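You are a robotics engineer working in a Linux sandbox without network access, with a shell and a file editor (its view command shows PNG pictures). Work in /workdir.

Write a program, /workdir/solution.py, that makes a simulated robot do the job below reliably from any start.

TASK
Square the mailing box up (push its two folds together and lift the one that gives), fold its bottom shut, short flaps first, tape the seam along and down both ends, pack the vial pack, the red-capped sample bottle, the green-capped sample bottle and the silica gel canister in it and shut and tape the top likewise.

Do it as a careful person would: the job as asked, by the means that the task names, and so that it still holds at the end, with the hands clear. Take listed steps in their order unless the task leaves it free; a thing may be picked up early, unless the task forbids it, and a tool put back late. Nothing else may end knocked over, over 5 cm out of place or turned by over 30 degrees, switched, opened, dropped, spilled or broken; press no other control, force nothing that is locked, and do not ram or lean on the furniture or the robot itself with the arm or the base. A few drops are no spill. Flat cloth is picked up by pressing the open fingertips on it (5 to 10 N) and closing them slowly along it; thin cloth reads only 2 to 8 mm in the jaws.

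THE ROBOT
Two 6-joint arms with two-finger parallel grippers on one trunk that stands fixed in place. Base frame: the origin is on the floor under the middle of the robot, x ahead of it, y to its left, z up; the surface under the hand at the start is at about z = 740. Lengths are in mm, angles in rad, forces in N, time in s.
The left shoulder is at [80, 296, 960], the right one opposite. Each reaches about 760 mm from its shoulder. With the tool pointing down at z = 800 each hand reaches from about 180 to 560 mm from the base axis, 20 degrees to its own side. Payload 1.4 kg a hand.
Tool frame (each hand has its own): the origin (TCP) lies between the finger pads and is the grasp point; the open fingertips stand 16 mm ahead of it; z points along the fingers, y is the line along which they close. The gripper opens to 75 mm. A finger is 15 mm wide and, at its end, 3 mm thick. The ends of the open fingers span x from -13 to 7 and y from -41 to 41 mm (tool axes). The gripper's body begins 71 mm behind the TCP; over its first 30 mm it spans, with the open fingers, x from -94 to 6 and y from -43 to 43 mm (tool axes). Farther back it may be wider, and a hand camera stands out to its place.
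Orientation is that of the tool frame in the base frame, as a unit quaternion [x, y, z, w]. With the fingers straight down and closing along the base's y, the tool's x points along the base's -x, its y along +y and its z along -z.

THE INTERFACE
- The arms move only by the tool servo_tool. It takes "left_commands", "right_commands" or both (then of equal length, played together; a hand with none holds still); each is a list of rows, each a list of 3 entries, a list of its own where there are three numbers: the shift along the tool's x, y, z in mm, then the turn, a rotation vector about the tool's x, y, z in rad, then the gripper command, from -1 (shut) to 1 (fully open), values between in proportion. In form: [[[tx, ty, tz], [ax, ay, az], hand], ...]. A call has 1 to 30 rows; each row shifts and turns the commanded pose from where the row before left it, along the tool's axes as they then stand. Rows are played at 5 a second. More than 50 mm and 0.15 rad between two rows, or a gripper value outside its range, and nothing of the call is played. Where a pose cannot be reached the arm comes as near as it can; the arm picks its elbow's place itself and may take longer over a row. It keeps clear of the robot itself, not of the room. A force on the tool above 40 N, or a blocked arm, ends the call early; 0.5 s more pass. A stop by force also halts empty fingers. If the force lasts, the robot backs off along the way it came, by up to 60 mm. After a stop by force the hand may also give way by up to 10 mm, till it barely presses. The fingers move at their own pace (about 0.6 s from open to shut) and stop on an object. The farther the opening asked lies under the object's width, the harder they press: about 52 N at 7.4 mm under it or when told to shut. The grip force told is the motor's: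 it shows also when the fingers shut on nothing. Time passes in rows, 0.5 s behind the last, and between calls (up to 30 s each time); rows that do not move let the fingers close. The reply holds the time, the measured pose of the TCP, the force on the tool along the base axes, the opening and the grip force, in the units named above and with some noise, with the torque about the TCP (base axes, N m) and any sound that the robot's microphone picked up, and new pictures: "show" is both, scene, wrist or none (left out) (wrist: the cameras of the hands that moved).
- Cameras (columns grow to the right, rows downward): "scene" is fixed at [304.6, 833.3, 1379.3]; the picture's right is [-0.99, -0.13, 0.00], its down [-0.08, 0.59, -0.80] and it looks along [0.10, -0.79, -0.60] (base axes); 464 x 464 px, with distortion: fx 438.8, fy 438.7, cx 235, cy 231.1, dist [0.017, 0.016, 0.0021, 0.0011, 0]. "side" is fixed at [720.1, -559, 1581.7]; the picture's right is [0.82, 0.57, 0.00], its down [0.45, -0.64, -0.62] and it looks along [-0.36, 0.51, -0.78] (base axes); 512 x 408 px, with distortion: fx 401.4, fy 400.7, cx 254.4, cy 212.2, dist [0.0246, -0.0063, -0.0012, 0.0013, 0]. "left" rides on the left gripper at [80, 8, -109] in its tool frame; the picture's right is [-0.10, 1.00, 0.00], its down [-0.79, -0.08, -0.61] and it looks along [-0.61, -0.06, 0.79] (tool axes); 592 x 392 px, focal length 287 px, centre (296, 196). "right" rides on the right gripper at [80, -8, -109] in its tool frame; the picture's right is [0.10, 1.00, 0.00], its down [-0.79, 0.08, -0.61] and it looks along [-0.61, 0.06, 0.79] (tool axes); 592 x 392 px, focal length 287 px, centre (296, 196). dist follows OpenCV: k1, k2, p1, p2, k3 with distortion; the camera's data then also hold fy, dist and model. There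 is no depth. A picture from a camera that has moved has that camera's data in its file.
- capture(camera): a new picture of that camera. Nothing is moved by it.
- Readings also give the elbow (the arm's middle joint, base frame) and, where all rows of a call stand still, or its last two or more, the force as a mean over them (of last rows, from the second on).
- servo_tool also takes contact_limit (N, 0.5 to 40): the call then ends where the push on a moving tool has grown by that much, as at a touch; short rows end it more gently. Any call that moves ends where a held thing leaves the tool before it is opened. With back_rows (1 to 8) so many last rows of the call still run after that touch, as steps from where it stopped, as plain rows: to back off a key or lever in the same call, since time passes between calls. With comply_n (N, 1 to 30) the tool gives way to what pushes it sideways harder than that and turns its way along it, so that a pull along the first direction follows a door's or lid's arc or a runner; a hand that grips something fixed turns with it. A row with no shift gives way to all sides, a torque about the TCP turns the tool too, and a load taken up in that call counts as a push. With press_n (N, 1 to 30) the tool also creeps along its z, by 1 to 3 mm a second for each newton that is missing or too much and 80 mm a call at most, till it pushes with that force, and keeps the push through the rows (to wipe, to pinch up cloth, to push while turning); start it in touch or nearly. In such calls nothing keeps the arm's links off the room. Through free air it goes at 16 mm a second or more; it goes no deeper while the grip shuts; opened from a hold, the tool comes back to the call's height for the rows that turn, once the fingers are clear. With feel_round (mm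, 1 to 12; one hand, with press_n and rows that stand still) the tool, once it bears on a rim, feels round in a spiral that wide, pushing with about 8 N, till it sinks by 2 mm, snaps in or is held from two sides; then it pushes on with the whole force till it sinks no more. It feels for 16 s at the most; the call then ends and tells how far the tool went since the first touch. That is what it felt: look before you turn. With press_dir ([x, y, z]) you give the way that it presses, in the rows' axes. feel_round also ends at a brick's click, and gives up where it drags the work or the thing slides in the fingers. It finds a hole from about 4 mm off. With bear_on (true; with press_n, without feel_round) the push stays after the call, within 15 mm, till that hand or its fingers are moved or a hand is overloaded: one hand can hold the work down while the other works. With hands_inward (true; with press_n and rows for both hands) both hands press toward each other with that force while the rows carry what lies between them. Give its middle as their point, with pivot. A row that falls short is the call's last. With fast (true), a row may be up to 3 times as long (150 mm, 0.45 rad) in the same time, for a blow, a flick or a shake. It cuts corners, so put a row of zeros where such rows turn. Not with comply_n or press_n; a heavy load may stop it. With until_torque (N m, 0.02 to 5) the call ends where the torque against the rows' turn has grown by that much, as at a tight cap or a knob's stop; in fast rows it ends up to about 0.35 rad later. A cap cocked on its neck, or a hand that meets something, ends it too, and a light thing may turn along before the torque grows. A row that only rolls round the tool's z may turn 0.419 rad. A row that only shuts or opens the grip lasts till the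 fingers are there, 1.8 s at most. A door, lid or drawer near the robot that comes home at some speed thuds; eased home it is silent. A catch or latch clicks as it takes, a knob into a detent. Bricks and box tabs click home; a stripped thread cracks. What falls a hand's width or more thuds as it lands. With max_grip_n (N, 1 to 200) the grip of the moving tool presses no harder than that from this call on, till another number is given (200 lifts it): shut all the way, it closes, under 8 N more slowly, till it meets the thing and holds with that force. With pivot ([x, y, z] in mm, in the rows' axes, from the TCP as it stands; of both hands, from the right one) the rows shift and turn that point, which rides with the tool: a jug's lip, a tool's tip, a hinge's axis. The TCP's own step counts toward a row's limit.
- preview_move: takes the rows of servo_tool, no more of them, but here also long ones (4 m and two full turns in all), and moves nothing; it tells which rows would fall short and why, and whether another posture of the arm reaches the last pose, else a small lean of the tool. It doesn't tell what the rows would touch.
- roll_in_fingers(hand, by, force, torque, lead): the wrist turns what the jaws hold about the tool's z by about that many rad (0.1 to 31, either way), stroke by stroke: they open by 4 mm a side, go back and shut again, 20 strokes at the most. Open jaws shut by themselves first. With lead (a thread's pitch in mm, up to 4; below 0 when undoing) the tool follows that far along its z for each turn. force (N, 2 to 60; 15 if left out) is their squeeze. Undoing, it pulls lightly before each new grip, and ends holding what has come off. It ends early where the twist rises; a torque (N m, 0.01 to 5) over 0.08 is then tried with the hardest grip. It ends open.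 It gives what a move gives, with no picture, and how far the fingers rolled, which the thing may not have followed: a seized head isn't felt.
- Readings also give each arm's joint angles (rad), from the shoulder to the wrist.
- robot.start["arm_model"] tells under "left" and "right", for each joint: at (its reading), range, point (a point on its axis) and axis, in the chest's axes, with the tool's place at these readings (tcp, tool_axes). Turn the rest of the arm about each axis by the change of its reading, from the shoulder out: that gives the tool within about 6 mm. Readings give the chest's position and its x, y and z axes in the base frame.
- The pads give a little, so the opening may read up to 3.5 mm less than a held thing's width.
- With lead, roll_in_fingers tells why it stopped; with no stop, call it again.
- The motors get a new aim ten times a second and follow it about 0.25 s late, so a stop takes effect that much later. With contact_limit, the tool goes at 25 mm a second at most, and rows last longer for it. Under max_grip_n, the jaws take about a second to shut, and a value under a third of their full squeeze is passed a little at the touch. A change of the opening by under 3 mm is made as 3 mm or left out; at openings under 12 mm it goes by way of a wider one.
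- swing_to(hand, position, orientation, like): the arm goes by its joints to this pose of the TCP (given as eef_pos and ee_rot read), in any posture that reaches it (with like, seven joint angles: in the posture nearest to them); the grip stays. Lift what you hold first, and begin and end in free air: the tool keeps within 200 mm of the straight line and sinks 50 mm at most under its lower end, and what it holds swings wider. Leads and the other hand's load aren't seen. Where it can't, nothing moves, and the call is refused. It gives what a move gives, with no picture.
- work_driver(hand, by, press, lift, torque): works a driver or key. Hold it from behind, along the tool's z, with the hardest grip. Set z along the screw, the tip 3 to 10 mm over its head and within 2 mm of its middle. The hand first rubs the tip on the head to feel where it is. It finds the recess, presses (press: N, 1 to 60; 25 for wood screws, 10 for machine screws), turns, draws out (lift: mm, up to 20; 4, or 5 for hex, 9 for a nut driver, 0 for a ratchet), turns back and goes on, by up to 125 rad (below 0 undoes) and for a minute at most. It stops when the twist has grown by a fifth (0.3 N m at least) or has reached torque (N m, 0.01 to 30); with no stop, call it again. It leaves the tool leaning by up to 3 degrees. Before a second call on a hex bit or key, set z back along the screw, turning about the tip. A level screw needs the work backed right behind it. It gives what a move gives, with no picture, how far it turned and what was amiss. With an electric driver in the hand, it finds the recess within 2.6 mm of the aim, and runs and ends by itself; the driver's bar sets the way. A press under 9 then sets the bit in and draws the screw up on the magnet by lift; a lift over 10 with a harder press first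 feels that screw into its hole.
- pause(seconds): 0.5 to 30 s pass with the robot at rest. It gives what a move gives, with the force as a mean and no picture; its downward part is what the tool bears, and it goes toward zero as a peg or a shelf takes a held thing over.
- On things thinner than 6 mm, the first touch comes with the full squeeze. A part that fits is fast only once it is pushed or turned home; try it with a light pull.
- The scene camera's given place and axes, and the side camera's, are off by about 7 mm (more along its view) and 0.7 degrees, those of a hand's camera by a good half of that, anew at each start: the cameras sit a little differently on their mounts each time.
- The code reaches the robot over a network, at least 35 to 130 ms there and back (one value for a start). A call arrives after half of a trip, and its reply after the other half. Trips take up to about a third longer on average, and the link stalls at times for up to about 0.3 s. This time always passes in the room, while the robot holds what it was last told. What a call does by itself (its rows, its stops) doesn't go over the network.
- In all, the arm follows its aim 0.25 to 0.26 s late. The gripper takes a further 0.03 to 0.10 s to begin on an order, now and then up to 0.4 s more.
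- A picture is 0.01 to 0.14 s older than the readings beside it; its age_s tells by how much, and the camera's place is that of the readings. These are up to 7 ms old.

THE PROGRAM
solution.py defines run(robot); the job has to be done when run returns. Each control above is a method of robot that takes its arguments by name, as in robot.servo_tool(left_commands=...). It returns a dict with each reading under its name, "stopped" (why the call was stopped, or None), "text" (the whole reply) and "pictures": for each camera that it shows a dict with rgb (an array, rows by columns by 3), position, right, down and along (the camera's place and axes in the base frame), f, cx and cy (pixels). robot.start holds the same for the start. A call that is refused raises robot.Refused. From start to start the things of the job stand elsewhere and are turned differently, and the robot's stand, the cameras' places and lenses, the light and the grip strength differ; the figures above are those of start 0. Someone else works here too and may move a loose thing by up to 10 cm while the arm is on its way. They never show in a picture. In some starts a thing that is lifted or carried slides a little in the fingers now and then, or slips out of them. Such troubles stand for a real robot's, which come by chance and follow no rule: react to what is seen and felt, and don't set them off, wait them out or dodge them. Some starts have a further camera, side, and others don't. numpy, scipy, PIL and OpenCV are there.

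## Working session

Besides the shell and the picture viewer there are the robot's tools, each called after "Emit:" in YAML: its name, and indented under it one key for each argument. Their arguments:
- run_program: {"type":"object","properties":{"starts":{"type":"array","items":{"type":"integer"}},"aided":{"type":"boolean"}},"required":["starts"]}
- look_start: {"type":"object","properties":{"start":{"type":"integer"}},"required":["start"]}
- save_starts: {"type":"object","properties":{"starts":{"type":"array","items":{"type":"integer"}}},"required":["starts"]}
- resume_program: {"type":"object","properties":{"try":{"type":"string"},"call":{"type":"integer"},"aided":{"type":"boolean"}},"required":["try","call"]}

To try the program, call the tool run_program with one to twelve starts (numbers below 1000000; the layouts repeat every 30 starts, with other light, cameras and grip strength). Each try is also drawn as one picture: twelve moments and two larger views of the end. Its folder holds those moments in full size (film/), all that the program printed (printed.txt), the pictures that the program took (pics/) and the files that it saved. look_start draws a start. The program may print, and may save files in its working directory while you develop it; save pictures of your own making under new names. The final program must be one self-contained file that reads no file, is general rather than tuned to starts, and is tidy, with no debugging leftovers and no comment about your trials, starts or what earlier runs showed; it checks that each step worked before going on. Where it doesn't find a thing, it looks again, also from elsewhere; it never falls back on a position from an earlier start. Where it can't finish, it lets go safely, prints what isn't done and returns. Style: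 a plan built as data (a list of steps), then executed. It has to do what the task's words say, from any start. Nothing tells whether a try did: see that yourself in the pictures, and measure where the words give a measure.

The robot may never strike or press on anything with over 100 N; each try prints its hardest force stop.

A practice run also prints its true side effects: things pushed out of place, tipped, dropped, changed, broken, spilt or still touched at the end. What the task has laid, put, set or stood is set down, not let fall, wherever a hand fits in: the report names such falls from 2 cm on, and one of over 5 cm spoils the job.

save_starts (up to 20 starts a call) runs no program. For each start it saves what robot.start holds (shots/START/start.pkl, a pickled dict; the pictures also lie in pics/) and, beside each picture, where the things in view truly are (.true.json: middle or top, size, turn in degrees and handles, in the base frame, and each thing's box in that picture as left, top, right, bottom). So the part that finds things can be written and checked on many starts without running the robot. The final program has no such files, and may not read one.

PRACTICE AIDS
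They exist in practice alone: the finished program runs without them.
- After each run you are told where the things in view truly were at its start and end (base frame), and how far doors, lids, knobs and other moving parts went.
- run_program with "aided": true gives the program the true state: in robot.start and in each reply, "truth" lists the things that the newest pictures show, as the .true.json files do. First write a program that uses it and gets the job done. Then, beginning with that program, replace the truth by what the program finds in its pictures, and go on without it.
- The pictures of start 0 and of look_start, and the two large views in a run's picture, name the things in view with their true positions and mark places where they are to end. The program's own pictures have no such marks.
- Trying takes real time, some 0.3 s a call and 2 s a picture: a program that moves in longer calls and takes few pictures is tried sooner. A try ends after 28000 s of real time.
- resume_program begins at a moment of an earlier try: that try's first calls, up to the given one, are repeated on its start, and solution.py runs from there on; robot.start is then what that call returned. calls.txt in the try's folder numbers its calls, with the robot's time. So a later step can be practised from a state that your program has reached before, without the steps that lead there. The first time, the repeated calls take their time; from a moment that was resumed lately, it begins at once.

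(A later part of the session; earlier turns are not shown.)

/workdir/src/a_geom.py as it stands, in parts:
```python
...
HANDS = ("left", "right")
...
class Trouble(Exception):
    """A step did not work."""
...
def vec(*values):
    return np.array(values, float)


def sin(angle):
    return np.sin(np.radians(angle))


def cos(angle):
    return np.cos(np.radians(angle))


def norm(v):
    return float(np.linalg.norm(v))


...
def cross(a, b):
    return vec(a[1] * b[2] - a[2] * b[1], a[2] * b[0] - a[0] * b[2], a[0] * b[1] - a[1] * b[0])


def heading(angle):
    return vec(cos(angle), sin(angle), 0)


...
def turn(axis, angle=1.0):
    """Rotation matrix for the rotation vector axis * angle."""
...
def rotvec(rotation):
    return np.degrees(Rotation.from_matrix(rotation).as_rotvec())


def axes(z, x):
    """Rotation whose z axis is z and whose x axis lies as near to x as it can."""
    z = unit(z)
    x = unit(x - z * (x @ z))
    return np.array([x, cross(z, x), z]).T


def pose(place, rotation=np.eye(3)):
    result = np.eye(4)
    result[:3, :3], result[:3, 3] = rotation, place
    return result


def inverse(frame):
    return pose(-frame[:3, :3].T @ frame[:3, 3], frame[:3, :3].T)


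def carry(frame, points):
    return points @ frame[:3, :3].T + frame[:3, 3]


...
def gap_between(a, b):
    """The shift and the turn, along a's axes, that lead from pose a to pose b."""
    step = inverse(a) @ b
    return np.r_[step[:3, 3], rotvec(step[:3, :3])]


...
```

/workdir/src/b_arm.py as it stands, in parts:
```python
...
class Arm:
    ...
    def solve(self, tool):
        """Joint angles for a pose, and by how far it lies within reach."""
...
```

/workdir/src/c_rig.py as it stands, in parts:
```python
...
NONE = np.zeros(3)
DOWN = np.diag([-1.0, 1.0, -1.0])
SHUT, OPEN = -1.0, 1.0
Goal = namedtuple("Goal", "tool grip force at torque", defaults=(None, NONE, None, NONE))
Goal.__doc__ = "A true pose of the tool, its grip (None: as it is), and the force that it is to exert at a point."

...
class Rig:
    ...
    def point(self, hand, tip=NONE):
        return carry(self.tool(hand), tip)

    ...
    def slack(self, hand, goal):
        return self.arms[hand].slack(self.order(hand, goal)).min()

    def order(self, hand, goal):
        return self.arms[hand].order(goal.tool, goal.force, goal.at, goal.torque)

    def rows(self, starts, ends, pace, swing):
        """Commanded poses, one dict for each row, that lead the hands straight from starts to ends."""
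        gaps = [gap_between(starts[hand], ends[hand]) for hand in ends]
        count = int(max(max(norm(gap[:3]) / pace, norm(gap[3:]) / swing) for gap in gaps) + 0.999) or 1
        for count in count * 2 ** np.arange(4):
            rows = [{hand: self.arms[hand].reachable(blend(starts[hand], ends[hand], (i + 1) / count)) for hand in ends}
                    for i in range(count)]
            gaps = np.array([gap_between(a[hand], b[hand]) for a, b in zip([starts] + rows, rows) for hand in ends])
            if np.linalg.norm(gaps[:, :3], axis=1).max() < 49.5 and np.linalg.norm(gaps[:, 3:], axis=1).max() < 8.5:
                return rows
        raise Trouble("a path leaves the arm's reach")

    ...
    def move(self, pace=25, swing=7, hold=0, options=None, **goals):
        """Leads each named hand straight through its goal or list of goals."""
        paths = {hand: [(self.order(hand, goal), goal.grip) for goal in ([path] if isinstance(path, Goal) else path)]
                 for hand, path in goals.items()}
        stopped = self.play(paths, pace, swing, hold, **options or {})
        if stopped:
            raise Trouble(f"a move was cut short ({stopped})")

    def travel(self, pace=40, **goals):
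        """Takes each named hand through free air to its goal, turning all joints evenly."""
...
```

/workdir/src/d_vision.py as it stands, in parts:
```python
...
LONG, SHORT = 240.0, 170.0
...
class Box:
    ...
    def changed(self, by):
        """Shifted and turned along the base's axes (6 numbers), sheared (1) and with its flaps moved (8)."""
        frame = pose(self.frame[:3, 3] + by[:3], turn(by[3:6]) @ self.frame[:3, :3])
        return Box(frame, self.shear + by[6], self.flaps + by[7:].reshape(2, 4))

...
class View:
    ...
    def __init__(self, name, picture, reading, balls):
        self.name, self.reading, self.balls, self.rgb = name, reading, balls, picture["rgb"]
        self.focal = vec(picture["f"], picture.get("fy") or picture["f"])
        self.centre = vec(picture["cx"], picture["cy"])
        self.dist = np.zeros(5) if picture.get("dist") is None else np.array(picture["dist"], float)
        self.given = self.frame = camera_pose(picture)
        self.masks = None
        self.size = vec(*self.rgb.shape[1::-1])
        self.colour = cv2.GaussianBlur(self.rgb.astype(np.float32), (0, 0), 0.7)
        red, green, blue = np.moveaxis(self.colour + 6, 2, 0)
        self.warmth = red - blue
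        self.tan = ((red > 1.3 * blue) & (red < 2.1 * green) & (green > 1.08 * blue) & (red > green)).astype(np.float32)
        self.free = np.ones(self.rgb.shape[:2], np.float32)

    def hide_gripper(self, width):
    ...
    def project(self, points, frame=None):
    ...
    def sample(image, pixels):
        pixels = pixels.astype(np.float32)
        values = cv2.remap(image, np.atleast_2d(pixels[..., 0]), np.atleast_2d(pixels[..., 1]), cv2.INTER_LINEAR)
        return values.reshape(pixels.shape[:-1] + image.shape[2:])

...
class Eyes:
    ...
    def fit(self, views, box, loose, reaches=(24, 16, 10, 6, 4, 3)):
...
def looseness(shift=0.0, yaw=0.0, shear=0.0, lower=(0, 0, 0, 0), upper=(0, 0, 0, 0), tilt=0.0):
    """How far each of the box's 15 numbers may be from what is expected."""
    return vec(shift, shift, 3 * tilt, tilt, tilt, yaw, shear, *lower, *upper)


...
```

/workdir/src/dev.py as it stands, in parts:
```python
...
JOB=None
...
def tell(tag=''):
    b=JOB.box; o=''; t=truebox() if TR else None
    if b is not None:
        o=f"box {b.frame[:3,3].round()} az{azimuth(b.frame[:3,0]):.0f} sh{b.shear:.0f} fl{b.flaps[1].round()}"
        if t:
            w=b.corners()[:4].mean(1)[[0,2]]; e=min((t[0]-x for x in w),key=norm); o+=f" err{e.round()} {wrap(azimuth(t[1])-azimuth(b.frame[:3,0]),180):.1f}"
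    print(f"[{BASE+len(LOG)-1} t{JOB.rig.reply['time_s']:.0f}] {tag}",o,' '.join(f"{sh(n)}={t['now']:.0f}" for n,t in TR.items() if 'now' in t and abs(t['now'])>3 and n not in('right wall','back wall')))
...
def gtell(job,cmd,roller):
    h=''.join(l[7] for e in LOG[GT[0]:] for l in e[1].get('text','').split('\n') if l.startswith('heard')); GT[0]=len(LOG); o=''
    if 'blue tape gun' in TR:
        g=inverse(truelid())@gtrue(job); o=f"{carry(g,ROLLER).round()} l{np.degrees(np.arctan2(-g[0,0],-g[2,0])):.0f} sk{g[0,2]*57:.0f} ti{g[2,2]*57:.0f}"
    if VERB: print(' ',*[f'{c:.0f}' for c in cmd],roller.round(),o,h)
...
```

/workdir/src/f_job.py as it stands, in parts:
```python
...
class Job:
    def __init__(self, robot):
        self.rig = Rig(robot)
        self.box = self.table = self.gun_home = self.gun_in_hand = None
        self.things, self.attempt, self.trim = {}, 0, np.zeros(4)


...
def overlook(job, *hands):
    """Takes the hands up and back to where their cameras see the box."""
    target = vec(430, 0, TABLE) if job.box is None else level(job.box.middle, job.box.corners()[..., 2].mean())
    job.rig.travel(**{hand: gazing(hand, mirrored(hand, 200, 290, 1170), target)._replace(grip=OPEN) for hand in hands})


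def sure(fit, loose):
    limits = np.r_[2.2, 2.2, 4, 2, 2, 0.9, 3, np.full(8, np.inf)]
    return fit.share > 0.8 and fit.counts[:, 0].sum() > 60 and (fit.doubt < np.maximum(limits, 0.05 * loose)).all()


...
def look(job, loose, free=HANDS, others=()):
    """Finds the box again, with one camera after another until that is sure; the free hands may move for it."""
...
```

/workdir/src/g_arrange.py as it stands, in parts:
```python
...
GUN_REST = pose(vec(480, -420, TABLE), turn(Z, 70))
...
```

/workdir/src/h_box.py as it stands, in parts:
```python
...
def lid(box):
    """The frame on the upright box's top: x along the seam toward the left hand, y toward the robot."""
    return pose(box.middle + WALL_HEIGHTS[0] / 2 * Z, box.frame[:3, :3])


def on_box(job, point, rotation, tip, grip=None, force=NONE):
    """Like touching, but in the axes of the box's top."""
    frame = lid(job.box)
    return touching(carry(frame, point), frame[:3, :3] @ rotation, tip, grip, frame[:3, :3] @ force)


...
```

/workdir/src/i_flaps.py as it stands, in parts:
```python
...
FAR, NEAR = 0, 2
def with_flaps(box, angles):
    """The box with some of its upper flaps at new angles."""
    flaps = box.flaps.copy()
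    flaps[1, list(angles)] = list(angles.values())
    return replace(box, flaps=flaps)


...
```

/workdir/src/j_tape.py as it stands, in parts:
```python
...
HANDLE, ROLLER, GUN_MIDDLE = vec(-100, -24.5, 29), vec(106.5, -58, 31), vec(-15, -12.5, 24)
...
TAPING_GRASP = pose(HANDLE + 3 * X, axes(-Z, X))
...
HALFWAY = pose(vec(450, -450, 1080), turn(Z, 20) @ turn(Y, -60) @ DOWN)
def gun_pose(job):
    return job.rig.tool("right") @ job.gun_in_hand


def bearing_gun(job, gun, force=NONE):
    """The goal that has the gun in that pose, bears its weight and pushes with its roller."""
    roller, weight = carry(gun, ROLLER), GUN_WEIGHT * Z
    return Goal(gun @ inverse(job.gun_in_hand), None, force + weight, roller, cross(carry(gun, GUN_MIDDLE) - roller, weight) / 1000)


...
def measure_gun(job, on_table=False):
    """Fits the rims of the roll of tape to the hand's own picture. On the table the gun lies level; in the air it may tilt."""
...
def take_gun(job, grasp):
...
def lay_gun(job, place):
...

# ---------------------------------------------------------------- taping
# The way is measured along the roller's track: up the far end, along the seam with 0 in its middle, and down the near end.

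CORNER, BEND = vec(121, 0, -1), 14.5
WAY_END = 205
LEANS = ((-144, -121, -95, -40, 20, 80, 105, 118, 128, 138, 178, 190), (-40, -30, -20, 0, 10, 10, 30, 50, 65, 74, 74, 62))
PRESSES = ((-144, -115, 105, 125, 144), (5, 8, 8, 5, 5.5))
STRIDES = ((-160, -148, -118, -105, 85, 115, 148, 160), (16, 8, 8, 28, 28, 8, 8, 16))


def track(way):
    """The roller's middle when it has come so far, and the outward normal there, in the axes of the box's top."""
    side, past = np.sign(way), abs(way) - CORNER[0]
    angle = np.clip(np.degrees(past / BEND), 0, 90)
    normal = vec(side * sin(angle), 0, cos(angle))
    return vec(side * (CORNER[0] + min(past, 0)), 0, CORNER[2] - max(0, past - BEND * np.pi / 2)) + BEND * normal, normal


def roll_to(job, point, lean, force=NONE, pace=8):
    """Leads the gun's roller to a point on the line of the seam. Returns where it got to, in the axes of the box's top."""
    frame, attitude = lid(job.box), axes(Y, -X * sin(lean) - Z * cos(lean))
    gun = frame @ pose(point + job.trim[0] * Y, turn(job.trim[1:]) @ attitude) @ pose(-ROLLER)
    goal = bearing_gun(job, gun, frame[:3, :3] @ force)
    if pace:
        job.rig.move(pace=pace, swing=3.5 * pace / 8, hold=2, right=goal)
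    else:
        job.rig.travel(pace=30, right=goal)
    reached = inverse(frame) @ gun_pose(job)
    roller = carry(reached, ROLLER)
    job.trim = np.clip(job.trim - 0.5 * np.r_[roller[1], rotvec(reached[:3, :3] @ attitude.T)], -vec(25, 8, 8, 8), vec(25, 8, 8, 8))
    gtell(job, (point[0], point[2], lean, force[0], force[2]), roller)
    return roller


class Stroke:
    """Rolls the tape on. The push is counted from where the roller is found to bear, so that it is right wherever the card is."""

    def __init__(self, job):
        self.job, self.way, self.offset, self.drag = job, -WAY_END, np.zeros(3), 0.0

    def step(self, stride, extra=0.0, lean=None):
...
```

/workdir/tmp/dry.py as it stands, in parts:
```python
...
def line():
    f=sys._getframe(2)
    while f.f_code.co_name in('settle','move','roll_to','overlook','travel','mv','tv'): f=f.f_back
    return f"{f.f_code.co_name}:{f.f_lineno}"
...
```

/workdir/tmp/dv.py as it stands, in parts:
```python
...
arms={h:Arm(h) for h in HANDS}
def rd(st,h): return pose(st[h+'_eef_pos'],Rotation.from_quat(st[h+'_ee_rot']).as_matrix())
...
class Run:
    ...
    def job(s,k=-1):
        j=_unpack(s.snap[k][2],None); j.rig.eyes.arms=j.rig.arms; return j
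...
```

View /workdir/tmp/m.png

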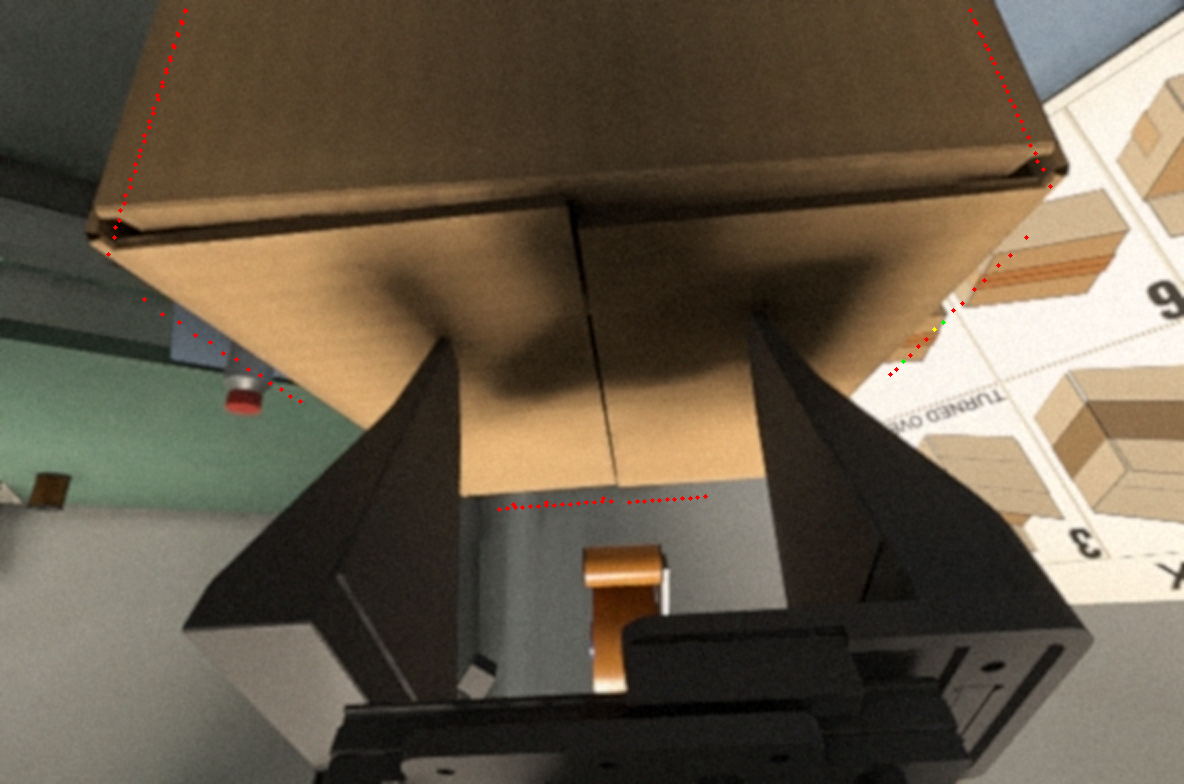

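```bash
cd /workdir && python3 - <<'E'
s=open('src/j_tape.py').read()
i=s.index("# ---------------------------------------------------------------- taping")
s=s[:i]+'''# ---------------------------------------------------------------- taping
# Places are in the axes of the box's top. The tape runs up the far end (-x), along the seam and down the near end.

TAPE_DRAG = 1.5
FAR_END = ((-62, -40, 2), (-62, -40, 4.5), (-46, -40, 4.5), (-30, -40, 4.5), (-14, -40, 4))
FIRST_HALF = ((-108, -32, 5), (-95, -22, 7), (-78, -12, 8), (-60, -5, 9))
SECOND_HALF = ((-30, 0, 8), (0, 5, 8), (30, 10, 8), (58, 10, 8), (82, 15, 8), (100, 35, 7), (108, 55, 6), (112, 68, 4))
NEAR_END = ((12, 74, 3), (16, 74, 5.5), (27, 74, 5.5), (38, 74, 5.5), (51, 62, 5.5), (64, 62, 5.5))


def roll_to(job, point, lean, force=NONE, pace=8):
    """Leads the gun's roller to a point on the line of the seam, and returns where on that line it got to."""
    frame, attitude = lid(job.box), axes(Y, -X * sin(lean) - Z * cos(lean))
    gun = frame @ pose(point + (job.lane + job.trim[0]) * Y, turn(job.trim[1:]) @ attitude) @ pose(-ROLLER)
    goal = bearing_gun(job, gun, frame[:3, :3] @ force)
    if pace:
        job.rig.move(pace=pace, swing=3.5 * pace / 8, hold=2, right=goal)
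    else:
        job.rig.travel(pace=30, right=goal)
    reached = inverse(frame) @ gun_pose(job)
    roller, most = carry(reached, ROLLER), vec(25, 8, 8, 8)
    job.trim = np.clip(job.trim - 0.5 * np.r_[roller[1] - job.lane, rotvec(reached[:3, :3] @ attitude.T)], -most, most)
    gtell(job, (point[0], point[2], lean, force[0], force[2]), roller)
    return roller * (X + Z)


def roll_along(job, at, normal, stages):
    """Rolls over one face, through stages (place, lean, push). Each push is counted from where the roller was found to bear."""
    ahead = cross(Y, normal)
    for place, lean, push in stages:
        at = roll_to(job, place * ahead + (at @ normal) * normal, lean, TAPE_DRAG * ahead - push * normal)
    return at


def round_edge(job, at, normal, lean, push):
    """Creeps on until the roller sinks in beyond the face's edge."""
    ahead = cross(Y, normal)
    for creep in range(8, 56, 4):
        now = roll_to(job, at + creep * ahead, lean, TAPE_DRAG * ahead - push * normal)
        if (at - now) @ normal > 8:
            return now
    raise Trouble("the roller does not get round the edge")


def heard(job, sound):
    """Whether that sound has come since this was last asked."""
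    lines, job.rig.heard = job.rig.heard, []
    return any(sound in line for line in lines)


def line_up(job):
    """Sights along the seam with the hand that holds the flaps, and moves the gun's lane so that the roller lies on it."""
    view, frame = job.rig.view("left"), lid(job.box)
    roller, across = carry(inverse(frame) @ gun_pose(job), ROLLER), np.arange(-50, 50.1, 0.5)

    def profiles(image, places):
        return view.sample(image, view.project(carry(frame, places[:, None] + across[:, None] * Y)))

    places = np.linspace(vec(-70, 0, 2), vec(20, 0, 2), 19)
    red = profiles(view.colour[..., 0], places)
    darkness = (cv2.blur(red, (15, 1)) - red) * (np.abs(across) < 17)
    lines = [(middle, slope) for middle in np.arange(-14, 14.1, 0.5) for slope in np.arange(-0.06, 0.061, 0.005)]
    middle, slope = max(lines, key=lambda line: sum(np.interp(line[0] + line[1] * p[0], across, row) for p, row in zip(places, darkness)))
    orange = profiles(view.tape(), np.linspace(vec(roller[0], 0, roller[2] - 8), vec(roller[0], 0, roller[2] + 22), 16)).mean(0)
    window = np.convolve(orange - 0.3, np.ones(96), "same")
    if window.max() < 15:
        raise Trouble("the roller is not in sight")
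    job.lane = roller[1] - across[window > window.max() - 0.5].mean() + middle + slope * -LONG / 2
    tell(f"lane {job.lane:.1f} seam {middle} {slope:.3f} roller {across[window > window.max() - 0.5].mean():.1f} {window.max():.0f}")


def seam_hold(job, along, force, up=0.0, lean=55):
    """The left hand's open fingers hold both long flaps down."""
    return on_box(job, vec(along, 0, 2 + up), axes(-X * sin(lean) - Z * cos(lean), X), vec(7, 0, 16), OPEN, -force * Z)


def edge_hold(job, force, up=0.0):
    """The left hand's shut fingers hold the box down beside the tape's lane."""
    way = heading(-50)
    return on_box(job, vec(95, -68, 2 + up), axes(-way * sin(45) - Z * cos(45), -way), vec(-7, 0, 16), SHUT, -force * Z)


def tape_seam(job):
    rig = job.rig
    take_gun(job, TAPING_GRASP)
    rig.travel(pace=25, right=bearing_gun(job, HALFWAY @ job.gun_in_hand))
    rig.travel(left=seam_hold(job, 145, 0, 85))
    rig.move(left=seam_hold(job, 35, 0, 75))
    for up, force in ((30, 3), (10, 6), (0, 13)):
        rig.move(pace=8, hold=1, left=seam_hold(job, 35, force, up))
    rig.move(pace=10, hold=1, left=seam_hold(job, 38, 18, 0, 38))
    job.box, job.trim, job.lane = with_flaps(job.box, {FAR: 90, NEAR: 90}), np.zeros(4), 0.0
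    tell("held")
    roll_to(job, vec(-185, 0, 30), -35, pace=0)
    measure_gun(job)
    roll_to(job, vec(-165, 0, 20), -40)
    line_up(job)
    for extra in (0, 1.5, 3):
        roll_to(job, vec(-162, 0, -62), -40, pace=16)
        roll_to(job, vec(-152, 0, -62), -40)
        heard(job, "rip")
        at = roll_along(job, vec(-136, 0, 0), -X, np.array(FAR_END) + vec(0, 0, extra))
        if heard(job, "rip"):
            break
        roll_to(job, vec(-160, 0, -14), -40)
    else:
        raise Trouble("the tape does not take on the far end")
    at = roll_along(job, round_edge(job, at, -X, -38, 3), Z, FIRST_HALF)
    rig.move(pace=12, left=[seam_hold(job, 38, 0, 0, 38), seam_hold(job, 60, 0, 45, 38)])
    rig.travel(left=edge_hold(job, 0, 45))
    rig.move(pace=12, left=edge_hold(job, 0, 10))
    for force in (8, 16):
        rig.move(pace=10, hold=1, left=edge_hold(job, force))
    at = roll_along(job, at, Z, SECOND_HALF)
    at = roll_along(job, round_edge(job, at, Z, 72, 3.5), X, NEAR_END)
    heard(job, "snap")
    for lean in (50, 40, 34, 28, 20):
        at = roll_along(job, at, X, [(62, lean, 4)])
        if heard(job, "snap"):
            break
    roll_to(job, vec(170, 0, -60), 25)
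    roll_to(job, vec(175, 0, 50), 15, pace=16)
    roll_to(job, vec(0, 0, 90), 0, pace=24)
    rig.move(pace=15, left=[edge_hold(job, 0), edge_hold(job, 0, 90)])
    rig.travel(pace=25, right=bearing_gun(job, HALFWAY @ job.gun_in_hand))
    overlook(job, "left")
    measure_gun(job)
    lay_gun(job, GUN_REST)
    overlook(job, "right")
    look(job, looseness(15, 8, 5, upper=(8, 0, 8, 0)))


'''
open('src/j_tape.py','w').write(s)
s=open('src/d_vision.py').read()
s=s.replace("""        self.tan = ((red > 1.3 * blue) & (red < 2.1 * green) & (green > 1.08 * blue) & (red > green)).astype(np.float32)
        self.free = np.ones(self.rgb.shape[:2], np.float32)
""","""        warm = (red > 1.3 * blue) & (red > green) | (red > 258) & (blue < 220)
        self.tan = (warm & (red < 2.1 * green) & (green > 1.08 * blue)).astype(np.float32)
        self.free = np.ones(self.rgb.shape[:2], np.float32)

    def tape(self):
        red, green, blue = np.moveaxis(self.colour + 6, 2, 0)
        return ((red > 1.7 * blue) & (green > blue) & (red > 1.1 * green)).astype(np.float32)
""")
open('src/d_vision.py','w').write(s)
s=open('src/f_job.py').read()
s=s.replace("self.things, self.attempt, self.trim = {}, 0, np.zeros(4)","self.things, self.attempt, self.trim, self.lane = {}, 0, np.zeros(4), 0.0")
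s=s.replace("    return fit.share > 0.8 and fit.counts[:, 0].sum() > 60 and","    return fit.share > max(0.66, 0.84 - 0.04 * len(fit.counts)) and fit.counts[:, 0].sum() > 60 and")
open('src/f_job.py','w').write(s)
E
cat > tmp/u6.py <<'E'
exec(open('tmp/dv.py').read())
R=Run(73); j=R.job(0); j.box=with_flaps(j.box,{0:90,2:90}); j.rig.reply=R.log[199-R.base][1]; j.gun_in_hand=inverse(TAPING_GRASP)
v=R.view(201); j.rig.view=lambda n:v; JOB=j
line_up(j); print(carry(inverse(lid(j.box))@gun_pose(j),ROLLER))
E
python3 tmp/u6.py; ./bd run=72 from="bottom: tape" upto="top: tape"
```

```text
[-1 t426] lane -6.5 seam 0.0 -0.000 roller 3.0 52 box [ 430. -106.  876.] az130 sh88 fl[90. 92. 90. 92.] 
[-185.    -3.5   39.9]
resume 072_start22 163 bottom: tape the seam | 163 346.2 s capture
```

Emit:
resume_program:
  try: "072_start22"
  call: 163
  aided: true

```text
start 22: the program ran to its end; ended at 424 s after 33 calls; force stops 0; side effects: post carton back bottom is still touched; post carton front bottom is still touched; post gun is still touched; picture: runs/074_start22/film.png
truly, at the start (base frame, mm): mailing box middle [458.0, 144.0, 742.0], turned -86.0 degrees; vial pack middle [572.0, 382.0, 759.0], turned 10.0 degrees; mailing box inside top [414.0, 141.0, 828.0], turned -86.0 degrees; red-capped sample bottle middle [357.0, -192.0, 775.0], turned 11.0 degrees; green-capped sample bottle middle [359.0, 326.0, 775.0], turned -171.0 degrees; silica gel canister middle [475.0, 359.0, 761.0], turned -99.0 degrees; mailing box back bottom flap middle [376.0, -32.0, 752.0], turned to 0.0 degrees (shut 90.0, open 0.0); mailing box right bottom flap middle [383.0, -67.0, 745.0], turned to -0.0 degrees (shut 90.0, open 0.0); mailing box front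 bottom flap middle [364.0, 137.0, 742.0], turned to 0.0 degrees (shut 90.0, open 0.0); mailing box left bottom flap middle [366.0, 173.0, 749.0], turned to 0.0 degrees (shut 90.0, open 0.0); mailing box back wall middle [470.0, -25.0, 752.0], turned to 178.0 degrees (shut 90.0, open 0.0); mailing box right wall middle [472.0, -61.0, 745.0], turned to 2.0 degrees (shut 90.0, open 0.0); mailing box left wall middle [456.0, 179.0, 749.0], turned to 2.0 degrees (shut 90.0, open 0.0); mailing box back top flap middle [563.0, -19.0, 752.0], turned to 0.0 degrees (shut 90.0, open 0.0); mailing box right top flap middle [562.0, -54.0, 745.0], turned to -0.0 degrees (shut 90.0, open 0.0); mailing box front top flap middle [552.0, 150.0, 742.0], turned to 0.0 degrees (shut 90.0, open 0.0)
truly, at the end (base frame, mm): mailing box middle [357.0, -155.0, 876.0], turned -50.0 degrees; vial pack middle [368.0, 444.0, 759.0], turned 25.0 degrees; mailing box inside top [424.0, -100.0, 921.0], turned -50.0 degrees; green-capped sample bottle middle [359.0, 326.0, 775.0], turned -171.0 degrees; silica gel canister middle [475.0, 359.0, 761.0], turned -99.0 degrees; mailing box front bottom flap middle [388.0, -129.0, 943.0], turned to 68.4 degrees (shut 90.0, open 0.0); mailing box back bottom flap middle [465.0, -75.0, 944.0], turned to 66.3 degrees (shut 90.0, open 0.0); mailing box left bottom flap middle [374.0, -41.0, 913.0], turned to 103.9 degrees (shut 90.0, open 0.0); blue tape gun middle [410.0, -477.0, 1012.0], turned -168.0 degrees; mailing box right bottom flap middle [478.0, -163.0, 914.0], turned to 101.8 degrees (shut 90.0, open 0.0); mailing box left wall middle [349.0, -8.0, 876.0], turned to 87.7 degrees (shut 90.0, open 0.0); mailing box back wall middle [495.0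, -49.0, 876.0], turned to 92.3 degrees (shut 90.0, open 0.0); mailing box right wall middle [504.0, -196.0, 876.0], turned to 87.7 degrees (shut 90.0, open 0.0); mailing box left top flap middle [349.0, -8.0, 787.0], turned to 0.4 degrees (shut 90.0, open 0.0); mailing box back top flap middle [495.0, -50.0, 783.0], turned to 0.3 degrees (shut 90.0, open 0.0); mailing box front top flap middle [358.0, -154.0, 783.0], turned to 0.9 degrees (shut 90.0, open 0.0)
truly, parts that move: mailing box back bottom flap turns from 90 (shut) to 0 (open) degrees: 0 at the start, 0 to 67.1 on the way, 66.3 at the end; mailing box right bottom flap turns from 90 (shut) to 0 (open) degrees: -0 at the start, -0 to 101.8 on the way, 101.8 at the end; mailing box front bottom flap turns from 90 (shut) to 0 (open) degrees: 0 at the start, 0 to 68.7 on the way, 68.4 at the end; mailing box left bottom flap turns from 90 (shut) to 0 (open) degrees: 0 at the start, 0 to 103.9 on the way, 103.9 at the end; mailing box back wall turns from 90 (shut) to 0 (open) degrees: 178 at the start, 92.3 to 178 on the way, 92.3 at the end; mailing box right wall turns from 90 (shut) to 0 (open) degrees: 2 at the start, 2 to 87.7 on the way, 87.7 at the end; mailing box left wall turns from 90 (shut) to 0 (open) degrees: 2 at the start, 2 to 87.7 on the way, 87.7 at the end; mailing box back top flap turns from 90 (shut) to 0 (open) degrees: 0 at the start, 0 to 0.3 on the way, 0.3 at the end
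  !stop 196 stopped in row 10 (left hand): the arm was blocked (hand on something outside); the commanded pose is now the measured one
bottom: tape the seam: a move was cut short (stopped in row 10 (left hand): the arm was blocked (hand on something outside); the commanded pose is now the measured one)
real 151 s 9 pics
```

```bash
cd /workdir && ./lg 74 191 196 l | cut -c1-200; ./lg 73 191 198 l | cut -c1-200; ls runs/074_start22/film; python3 - <<'E'
import cv2,glob,numpy as np
f=sorted(glob.glob('runs/074_start22/film/*'))[-1]
im=cv2.imread(f); cv2.imwrite('tmp/m.png',cv2.resize(im,None,fx=2,fy=2,interpolation=cv2.INTER_CUBIC))
E
```

```text
191 serv L[ 297 201 1097] F[-0 0 0] w75 [357, -155, 876.0] -50.0 t90 fbf=47 rbf=102 bbf=47 lbf=104 bw=92 
192 serv L[ 339  4 1022] F[ 1 -1 1] w75 [357, -155, 876.0] -50.0 t90 fbf=47 rbf=102 bbf=47 lbf=104 bw=92 
193 serv L[ 405 -79 1009] F[-4 5 -3] w75 [357, -155, 876.0] -50.0 t90 fbf=47 rbf=102 bbf=47 lbf=104 bw=92 
194 serv L[406 -77 966] F[-1 -1 3] w75 [357, -155, 876.0] -50.0 t90 fbf=55 rbf=102 bbf=55 lbf=104 bw=92 
195 serv L[408 -78 950] F[0 0 7] w75 [357, -155, 876.0] -50.0 t90 fbf=69 rbf=102 bbf=67 lbf=104 bw=92 
196 serv L[417 -89 952] F[ 0 -0 2] w75 [357, -155, 876.0] -50.0 t90 fbf=68 rbf=102 bbf=66 lbf=104 bw=92 stopped in row 10 (left hand): the arm was blocked (hand on 
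191 serv L[ 297 201 1097] F[-0 -0 -0] w75 [357, -155, 876.0] -50.0 t90 fbf=47 rbf=102 bbf=47 lbf=104 bw=92 
192 serv L[ 340  5 1022] F[ 4 -2 2] w75 [357, -155, 876.0] -50.0 t90 fbf=47 rbf=102 bbf=47 lbf=104 bw=92 
193 serv L[ 380 -49 1011] F[-2 3 -2] w75 [357, -155, 876.0] -50.0 t90 fbf=47 rbf=102 bbf=47 lbf=104 bw=92 
194 serv L[380 -47 965] F[0 1 4] w75 [357, -155, 876.0] -50.0 t90 fbf=55 rbf=102 bbf=56 lbf=104 bw=92 
195 serv L[384 -49 949] F[ 1 -1 8] w75 [357, -155, 876.0] -50.0 t90 fbf=69 rbf=102 bbf=68 lbf=104 bw=92 
196 serv L[378 -44 926] F[ 1 -0 13] w75 [357, -155, 876.0] -50.0 t90 fbf=90 rbf=102 bbf=90 lbf=104 bw=92 
197 serv L[381 -45 926] F[-1 1 10] w75 [357, -155, 876.0] -50.0 t90 fbf=90 rbf=102 bbf=90 lbf=104 bw=92 
198 serv L[381 -44 925] F[-0 -1 14] w75 [358, -154, 876.0] -50.0 t90 fbf=91 rbf=102 bbf=90 lbf=104 bw=92 
00_346s.png
01_346s.png
02_369s.png
03_369s.png
04_369s.png
05_393s.png
06_393s.png
07_414s.png
08_414s.png
09_414s.png
10_424s.png
11_424s.png
```

View /workdir/tmp/m.png

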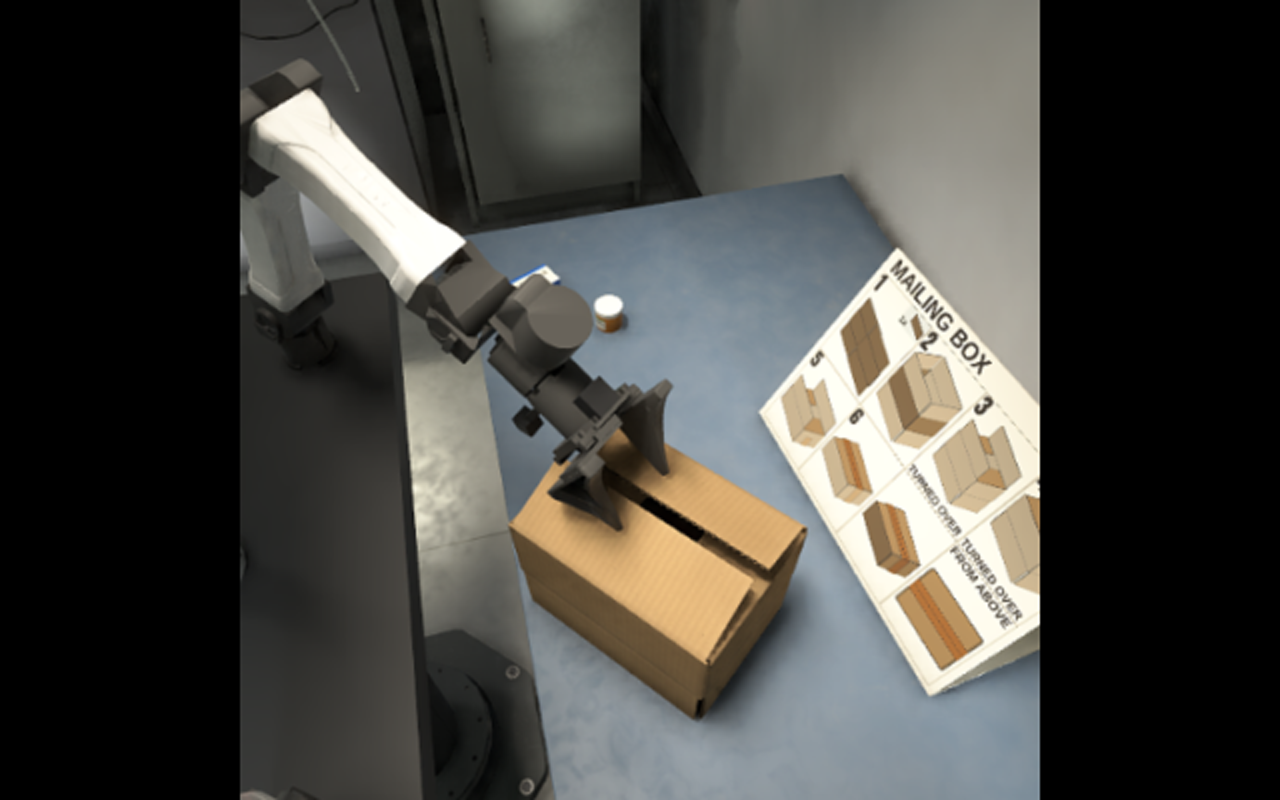

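```bash
cd /workdir && cat > tmp/u7.py <<'E'
exec(open('tmp/dv.py').read())
for r,rg in ((74,range(193,197)),(73,range(193,199)),(73,range(219,222))):
    R=Run(r); A=arms['left']
    for n in rg:
        _,e,aim=R.log[n-R.base]; p=R.log[n-R.base-1]
        d=gap_between(rd(e,'left'),aim['left']); d0=gap_between(p[2]['left'],aim['left'])
        print(r,n,'lag %.0f %.1f'%(norm(d[:3]),norm(d[3:])),'cmd move %.0f %.1f'%(norm(d0[:3]),norm(d0[3:])),'dq',np.degrees(A.solve(aim['left'])[0]-A.solve(rd(e,'left'))[0]),'dt',round(e['time_s']-p[1]['time_s'],1), e['left_contact_force'])
print(Run(74).log[-1][1]['text'][:900])
E
python3 tmp/u7.py; grep -l "blocked" runs/*/printed.txt | wc -l
```

```text
74 193 lag 3 0.4 cmd move 110 0.0 dq [ 0.1  0.3 -0.4 -0.2  0.1  0.2] dt 1.7 [-4.5, 5.2, -3.1]
74 194 lag 28 4.6 cmd move 70 5.1 dq [-0.2  1.6  1.1  1.9  0.7 -0.1] dt 2.6 [-1.2, -0.8, 3.1]
74 195 lag 59 10.2 cmd move 45 5.0 dq [-0.1  2.7  2.2  5.3  0.3  0. ] dt 2.0 [0.3, 0.5, 7.3]
74 196 lag 138 26.1 cmd move 70 11.8 dq [ 0.   4.7  4.4 17.   0.5  0.4] dt 3.1 [0.4, -0.1, 2.0]
73 193 lag 3 0.3 cmd move 71 0.0 dq [ 0.2  0.4  0.  -0.6  0.   0.1] dt 1.2 [-2.0, 2.8, -1.6]
73 194 lag 26 4.1 cmd move 69 5.0 dq [-0.1  1.2  1.4  1.6  0.4  0.2] dt 2.7 [0.0, 0.8, 4.3]
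73 195 lag 57 10.3 cmd move 44 4.9 dq [-0.1  2.3  2.2  5.8  0.3  0.1] dt 2.0 [0.6, -1.1, 7.5]
73 196 lag 102 19.3 cmd move 67 11.5 dq [-0.   3.9  3.8 11.6  0.6  0.2] dt 2.6 [1.1, -0.5, 12.7]
73 197 lag 87 17.6 cmd move 21 11.8 dq [-0.1  3.8  3.2 10.6  0.6  0.1] dt 1.2 [-0.9, 1.4, 9.9]
73 198 lag 95 19.8 cmd move 6 11.4 dq [-0.1  5.1  4.  10.7  0.6  0.2] dt 1.2 [-0.2, -0.7, 14.2]
73 219 lag 1 0.1 cmd move 35 0.0 dq [ 0.1 -0.   0.1  0.1 -0.   0.1] dt 1.2 [-4.4, 0.7, 0.4]
73 220 lag 39 7.0 cmd move 54 8.9 dq [0.  2.2 1.7 0.3 5.7 0.1] dt 2.0 [-1.5, 1.7, 8.4]
73 221 lag 81 15.7 cmd move 44 8.9 dq [ 0.2  4.4  3.   1.9 12.6 -0.1] dt 1.8 [-3.1, 1.0, 15.8]
time_s: 423.8
left_eef_pos: [408.7, -77.4, 964.3]
left_ee_rot: [0.372, 0.785, -0.213, 0.447]
left_contact_force: [0.4, -0.1, 2.0]
left_ft_torque: [-0.08, -0.06, 0.03]
left_width: 74.9
left_grip_force: 0.7
left_joint angles: [0.806, 0.283, 0.0, 1.888, -0.065, 1.501, -0.04]
left_elbow: [125.0, 233.1, 1214.2]
right_eef_pos: [443.9, -449.1, 1058.7]
right_ee_rot: [-0.154, 0.87, 0.087, 0.461]
right_contact_force: [-0.3, -1.1, -3.6]
right_ft_torque: [0.08, -0.21, 0.05]
right_width: 22.0
right_grip_force: 54.9
right_joint angles: [-0.599, 0.066, 0.0, 1.66, 0.712, 0.826, -0.663]
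right_elbow: [91.0, -321.1, 1223.2]
left joints allow a turn about the tool's z of: [1.92, -2.094]
chest position: [-0.2, -0.0, 960.0]
chest axes: [[1.0, 0.0, 0.0], [0.0, 1.0, 0.0001], [0.0, -0.0001, 1.0]]
stops so far: 1
stopped in row 10 (left hand): the arm was blocked (hand on something outside); the commanded pose is
6
```

```bash
cd /workdir && cat > tmp/u5.py <<'E'
exec(open('tmp/dv.py').read())
R=Run(73); j=R.job(0); b=j.box
for s,l in ((85,30),(45,55),(45,45),(45,35),(45,28),(45,20),(45,12)):
    o=[]
    for dz in (0,-84):
        j.box=b.changed(np.r_[0,0,dz,np.zeros(12)]); g=seam_hold(j,s,15,0,l); c=j.rig.order('left',g); c0=j.rig.order('left',seam_hold(j,s,0,0,l))
        o+=[j.rig.arms['left'].slack(c).min().round(),j.rig.arms['left'].slack(c0).min().round(),j.rig.slack('left',seam_hold(j,s,0,75,l)).round(),'%.1f mm/N |'%(norm(c[:3,3]-c0[:3,3])/15)]
    print(s,l,*o)
for dz in (0,-84):
    j.box=b.changed(np.r_[0,0,dz,np.zeros(12)]); print(norm(j.rig.order('left',edge_hold(j,16))[:3,3]-j.rig.order('left',edge_hold(j,0))[:3,3]))
E
python3 tmp/u5.py
```

```text
85 30 40.0 47.0 29.0 5.2 mm/N | 57.0 64.0 49.0 5.5 mm/N |
45 55 59.0 64.0 72.0 8.9 mm/N | 51.0 55.0 63.0 9.0 mm/N |
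45 45 58.0 70.0 53.0 7.6 mm/N | 63.0 67.0 72.0 7.9 mm/N |
45 35 43.0 52.0 34.0 6.2 mm/N | 60.0 69.0 53.0 6.6 mm/N |
45 28 31.0 38.0 13.0 5.3 mm/N | 49.0 56.0 40.0 5.7 mm/N |
45 20 16.0 19.0 -20.0 4.3 mm/N | 36.0 40.0 22.0 4.7 mm/N |
45 12 -15.0 -15.0 -52.0 3.7 mm/N | 19.0 16.0 -11.0 4.0 mm/N |
89.08018386322263
88.73099820993016
```

```bash
cd /workdir && python3 - <<'E'
s=open('src/j_tape.py').read()
s=s.replace("""    rig.move(left=seam_hold(job, 35, 0, 75))
    for up, force in ((30, 3), (10, 6), (0, 13)):
        rig.move(pace=8, hold=1, left=seam_hold(job, 35, force, up))
    rig.move(pace=10, hold=1, left=seam_hold(job, 38, 18, 0, 38))
""","""    rig.move(left=seam_hold(job, 45, 0, 75, 40))
    for up, force in ((30, 3), (10, 6), (0, 12), (0, 17)):
        rig.move(pace=8, hold=1, left=seam_hold(job, 45, force, up))
""").replace("def seam_hold(job, along, force, up=0.0, lean=55):","def seam_hold(job, along, force, up=0.0, lean=28):").replace("seam_hold(job, 145, 0, 85)","seam_hold(job, 145, 0, 85, 40)").replace("[seam_hold(job, 38, 0, 0, 38), seam_hold(job, 60, 0, 45, 38)]","[seam_hold(job, 45, 0), seam_hold(job, 65, 0, 45)]")
open('src/j_tape.py','w').write(s)
s=open('src/c_rig.py').read()
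s=s.replace("""        return self.arms[hand].order(goal.tool, goal.force, goal.at, goal.torque)
""","""        \"\"\"The pose to command for a goal, with no more force than the robot allows before it takes the arm for blocked.\"\"\"
        arm = self.arms[hand]
        lead = norm(gap_between(arm.order(goal.tool), arm.order(goal.tool, goal.force, goal.at, goal.torque))[:3])
        return arm.order(goal.tool, goal.force * min(1, MOST_LEAD / (lead + 1e-6)), goal.at, goal.torque)
""").replace("SHUT, OPEN = -1.0, 1.0\n","SHUT, OPEN = -1.0, 1.0\nMOST_LEAD = 92.0\n")
open('src/c_rig.py','w').write(s)
E
cat > tmp/u5.py <<'E'
exec(open('tmp/dv.py').read())
R=Run(72)
for h in HANDS:
    o=[(n+R.base,round(norm(gap_between(rd(e[1],h),e[2][h])[:3]))) for n,e in enumerate(R.log) if e[2] and 'left_eef_pos' in e[1]]
    print(h,[x for x in o if x[1]>70])
E
python3 tmp/u5.py; ./bd run=74 from="bottom: tape" upto="top: tape"
```

```text
left [(93, 74), (94, 74), (197, 103), (198, 88), (199, 96), (200, 96), (202, 96), (203, 96), (204, 96), (205, 96), (206, 96), (207, 96), (208, 96), (209, 96), (210, 96), (211, 96), (212, 96), (213, 96), (214, 96), (219, 81), (220, 81), (221, 81), (222, 81), (223, 81), (224, 81), (225, 81), (226, 81), (227, 81), (228, 81), (229, 81), (230, 81), (231, 81), (232, 81), (233, 81), (234, 81), (235, 81), (236, 81), (237, 81), (238, 81), (239, 81), (240, 81)]
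right [(92, 85), (93, 121), (94, 119)]
resume 074_start22 163 bottom: tape the seam | 163 346.2 s capture
```

```bash
cd /workdir && python3 - <<'E'
s=open('src/c_rig.py').read()
i=s.index('        """The pose to command for a goal, with no more'); k=s.index("    def rows(")
s=s[:i]+"        return self.arms[hand].order(goal.tool, goal.force, goal.at, goal.torque)\n\n"+s[k:]
s=s.replace("MOST_LEAD = 92.0\n","")
open('src/c_rig.py','w').write(s)
s=open('src/j_tape.py').read()
s=s.replace("(0, 12), (0, 17))","(0, 12), (0, 16))")
open('src/j_tape.py','w').write(s)
E
./bd run=74 from="bottom: tape" upto="top: tape"
```

```text
resume 074_start22 163 bottom: tape the seam | 163 346.2 s capture
```

Emit:
resume_program:
  try: "072_start22"
  call: 163
  aided: true

```text
start 22: the program ran to its end; ended at 879 s after 251 calls; force stops 0; side effects: none; picture: runs/075_start22/film.png
truly, at the start (base frame, mm): mailing box middle [458.0, 144.0, 742.0], turned -86.0 degrees; vial pack middle [572.0, 382.0, 759.0], turned 10.0 degrees; mailing box inside top [414.0, 141.0, 828.0], turned -86.0 degrees; red-capped sample bottle middle [357.0, -192.0, 775.0], turned 11.0 degrees; green-capped sample bottle middle [359.0, 326.0, 775.0], turned -171.0 degrees; silica gel canister middle [475.0, 359.0, 761.0], turned -99.0 degrees; mailing box back bottom flap middle [376.0, -32.0, 752.0], turned to 0.0 degrees (shut 90.0, open 0.0); mailing box right bottom flap middle [383.0, -67.0, 745.0], turned to -0.0 degrees (shut 90.0, open 0.0); mailing box front bottom flap middle [364.0, 137.0, 742.0], turned to 0.0 degrees (shut 90.0, open 0.0); mailing box left bottom flap middle [366.0, 173.0, 749.0], turned to 0.0 degrees (shut 90.0, open 0.0);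 mailing box back wall middle [470.0, -25.0, 752.0], turned to 178.0 degrees (shut 90.0, open 0.0); mailing box right wall middle [472.0, -61.0, 745.0], turned to 2.0 degrees (shut 90.0, open 0.0); mailing box left wall middle [456.0, 179.0, 749.0], turned to 2.0 degrees (shut 90.0, open 0.0); mailing box back top flap middle [563.0, -19.0, 752.0], turned to 0.0 degrees (shut 90.0, open 0.0); mailing box right top flap middle [562.0, -54.0, 745.0], turned to -0.0 degrees (shut 90.0, open 0.0); mailing box front top flap middle [552.0, 150.0, 742.0], turned to 0.0 degrees (shut 90.0, open 0.0)
truly, at the end (base frame, mm): mailing box middle [518.0, -113.0, 792.0], turned -59.0 degrees; vial pack middle [498.0, -131.0, 765.0], turned -57.0 degrees; mailing box inside top [444.0, -158.0, 748.0], turned -59.0 degrees; red-capped sample bottle middle [468.0, -162.0, 779.0], turned 117.0 degrees; green-capped sample bottle middle [428.0, -145.0, 781.0], turned 125.0 degrees; silica gel canister middle [430.0, -199.0, 767.0], turned -158.0 degrees; mailing box left top flap middle [386.0, -62.0, 882.0], turned to 8.9 degrees (shut 90.0, open 0.0); mailing box left wall middle [382.0, -57.0, 792.0], turned to 87.7 degrees (shut 90.0, open 0.0); mailing box left bottom flap middle [406.0, -93.0, 746.0], turned to 89.8 degrees (shut 90.0, open 0.0); mailing box front top flap middle [520.0, -112.0, 886.0], turned to -2.9 degrees (shut 90.0, open 0.0); mailing box front bottom flap middle [481.0, -135.0, 742.0], turned to 90.1 degrees (shut 90.0, open 0.0); mailing box back top flap middle [372.0, -209.0, 886.0], turned to -1.3 degrees (shut 90.0, open 0.0); mailing box back bottom flap middle [410.0, -186.0, 742.0], turned to 90.0 degrees (shut 90.0, open 0.0); mailing box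 back wall middle [373.0, -208.0, 792.0], turned to 92.3 degrees (shut 90.0, open 0.0); mailing box right top flap middle [494.0, -242.0, 873.0], turned to 38.4 degrees (shut 90.0, open 0.0); mailing box right bottom flap middle [485.0, -229.0, 746.0], turned to 89.8 degrees (shut 90.0, open 0.0)
truly, parts that move: mailing box back bottom flap turns from 90 (shut) to 0 (open) degrees: 0 at the start, 0 to 90.6 on the way, 90 at the end; mailing box right bottom flap turns from 90 (shut) to 0 (open) degrees: -0 at the start, -0 to 101.8 on the way, 89.8 at the end; mailing box front bottom flap turns from 90 (shut) to 0 (open) degrees: 0 at the start, 0 to 90.6 on the way, 90.1 at the end; mailing box left bottom flap turns from 90 (shut) to 0 (open) degrees: 0 at the start, 0 to 103.9 on the way, 89.8 at the end; mailing box back wall turns from 90 (shut) to 0 (open) degrees: 178 at the start, 92.3 to 178 on the way, 92.3 at the end; mailing box right wall turns from 90 (shut) to 0 (open) degrees: 2 at the start, 2 to 87.7 on the way, 87.7 at the end; mailing box left wall turns from 90 (shut) to 0 (open) degrees: 2 at the start, 2 to 87.7 on the way, 87.7 at the end; mailing box back top flap turns from 90 (shut) to 0 (open) degrees: 0 at the start, -2 to 4.1 on the way, -1.3 at the end
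4 -2 [126.  -5. -62.] [136.  -2. -61.] l40 sk3 ti0 s
  170 -60 25 0 0 [169.  -4. -61.] [175.  -1. -58.] l25 sk5 ti-0 
  175 50 15 0 0 [177.  -5.  51.] [184.  -3.  53.] l15 sk4 ti0 
  0 90 0 0 0 [ 0. -2. 92.] [ 7. 12. 94.] l-0 sk4 ti1 
[252 t534] bottom: tape the seam box [ 441. -105.  876.] az134 sh87 fl[90. 92. 89. 92.] err[-1. -0. -0.] -0.8 fbf=90 rbf=102 bbf=90 lbf=104 lw=88
[270 t571] turn the box to face t box [478.  -1. 876.] az94 sh90 fl[90. 92. 89. 92.] err[-1.  5. -0.] -1.3 fbf=91 rbf=102 bbf=90 lbf=104 lw=88
[277 t586] top box [478.  -1. 876.] az94 sh90 fl[90. 92. 89. 92.] err[ 39.   2. 128.] -1.3 fbf=91 rbf=102 bbf=90 lbf=103 lw=88
[282 t596] tip it onto its side box [444. -12. 828.] az-85 sh92 fl[0. 0. 0. 0.] err[-1.  0. -0.] -0.7 fbf=90 rbf=101 bbf=90 lbf=102 lw=88
[293 t620] stand it on its bottom box [406.  -7. 792.] az108 sh92 fl[-2. -2. -2. -1.] err[-1. -1. -0.] -0.2 fbf=90 rbf=101 bbf=90 lbf=101 lw=88
    [('v', array([ -0., -52., -72.]), 10)]
[318 t670] pack the vial pack box [406.  -7. 792.] az108 sh92 fl[-2. -2. -2. -1.] err[ 7.  2. -0.] 0.8 fbf=90 rbf=96 bbf=90 lbf=98 lw=88
    [('v', array([  1., -52., -72.]), 11), ('r', array([-10., -11., -64.]), 0)]
[340 t713] pack the red-capped sa box [406.  -7. 792.] az108 sh92 fl[-2. -2. -2. -1.] err[ 7.  2. -0.] 0.8 fbf=90 rbf=96 bbf=90 lbf=98 lw=88
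    [('v', array([  0., -53., -72.]), 11), ('r', array([-16., -12., -64.]), 0), ('g', array([ 13.,  14., -60.]), 16)]
[362 t751] pack the green-capped  box [406.  -7. 792.] az108 sh92 fl[-2. -2. -2. -1.] err[ 7.  2. -0.] 0.8 fbf=90 rbf=96 bbf=90 lbf=93 lw=88
    [('v', array([  0., -62., -74.]), 7), ('r', array([-16., -18., -64.]), 0), ('g', array([ 14.,   8., -60.]), 16), ('s', array([-19.,  37., -74.]), 16)]
[385 t793] pack the silica gel ca box [406.  -7. 792.] az108 sh92 fl[-2. -2. -2. -1.] err[ 0. -6. -0.] -1.2 fbf=90 rbf=94 bbf=90 lbf=92 lw=88
[397 t825] n7 reached [170, 170] box [406.  -7. 792.] az108 sh92 fl[-2. -2. -2. -1.] err[  35. -106.   -0.] -3.2 fbf=90 rbf=90 bbf=90 lbf=90 lw=88 rtf=38 ltf=8
[405 t852] top: fold the short fl box [ 441. -108.  792.] az105 sh92 fl[-2. 92. -1. 92.] err[-1. -2. -0.] -0.4 fbf=90 rbf=90 bbf=90 lbf=90 lw=88 rtf=39 ltf=8
  !stop 414 stopped in row 14 (left hand): the held thing left the tool; the commanded pose is now the measured one
top: fold the far long flap: a move was cut short (stopped in row 14 (left hand): the held thing left the tool; the commanded pose is now the measured one)
real 1000 s 31 pics
```

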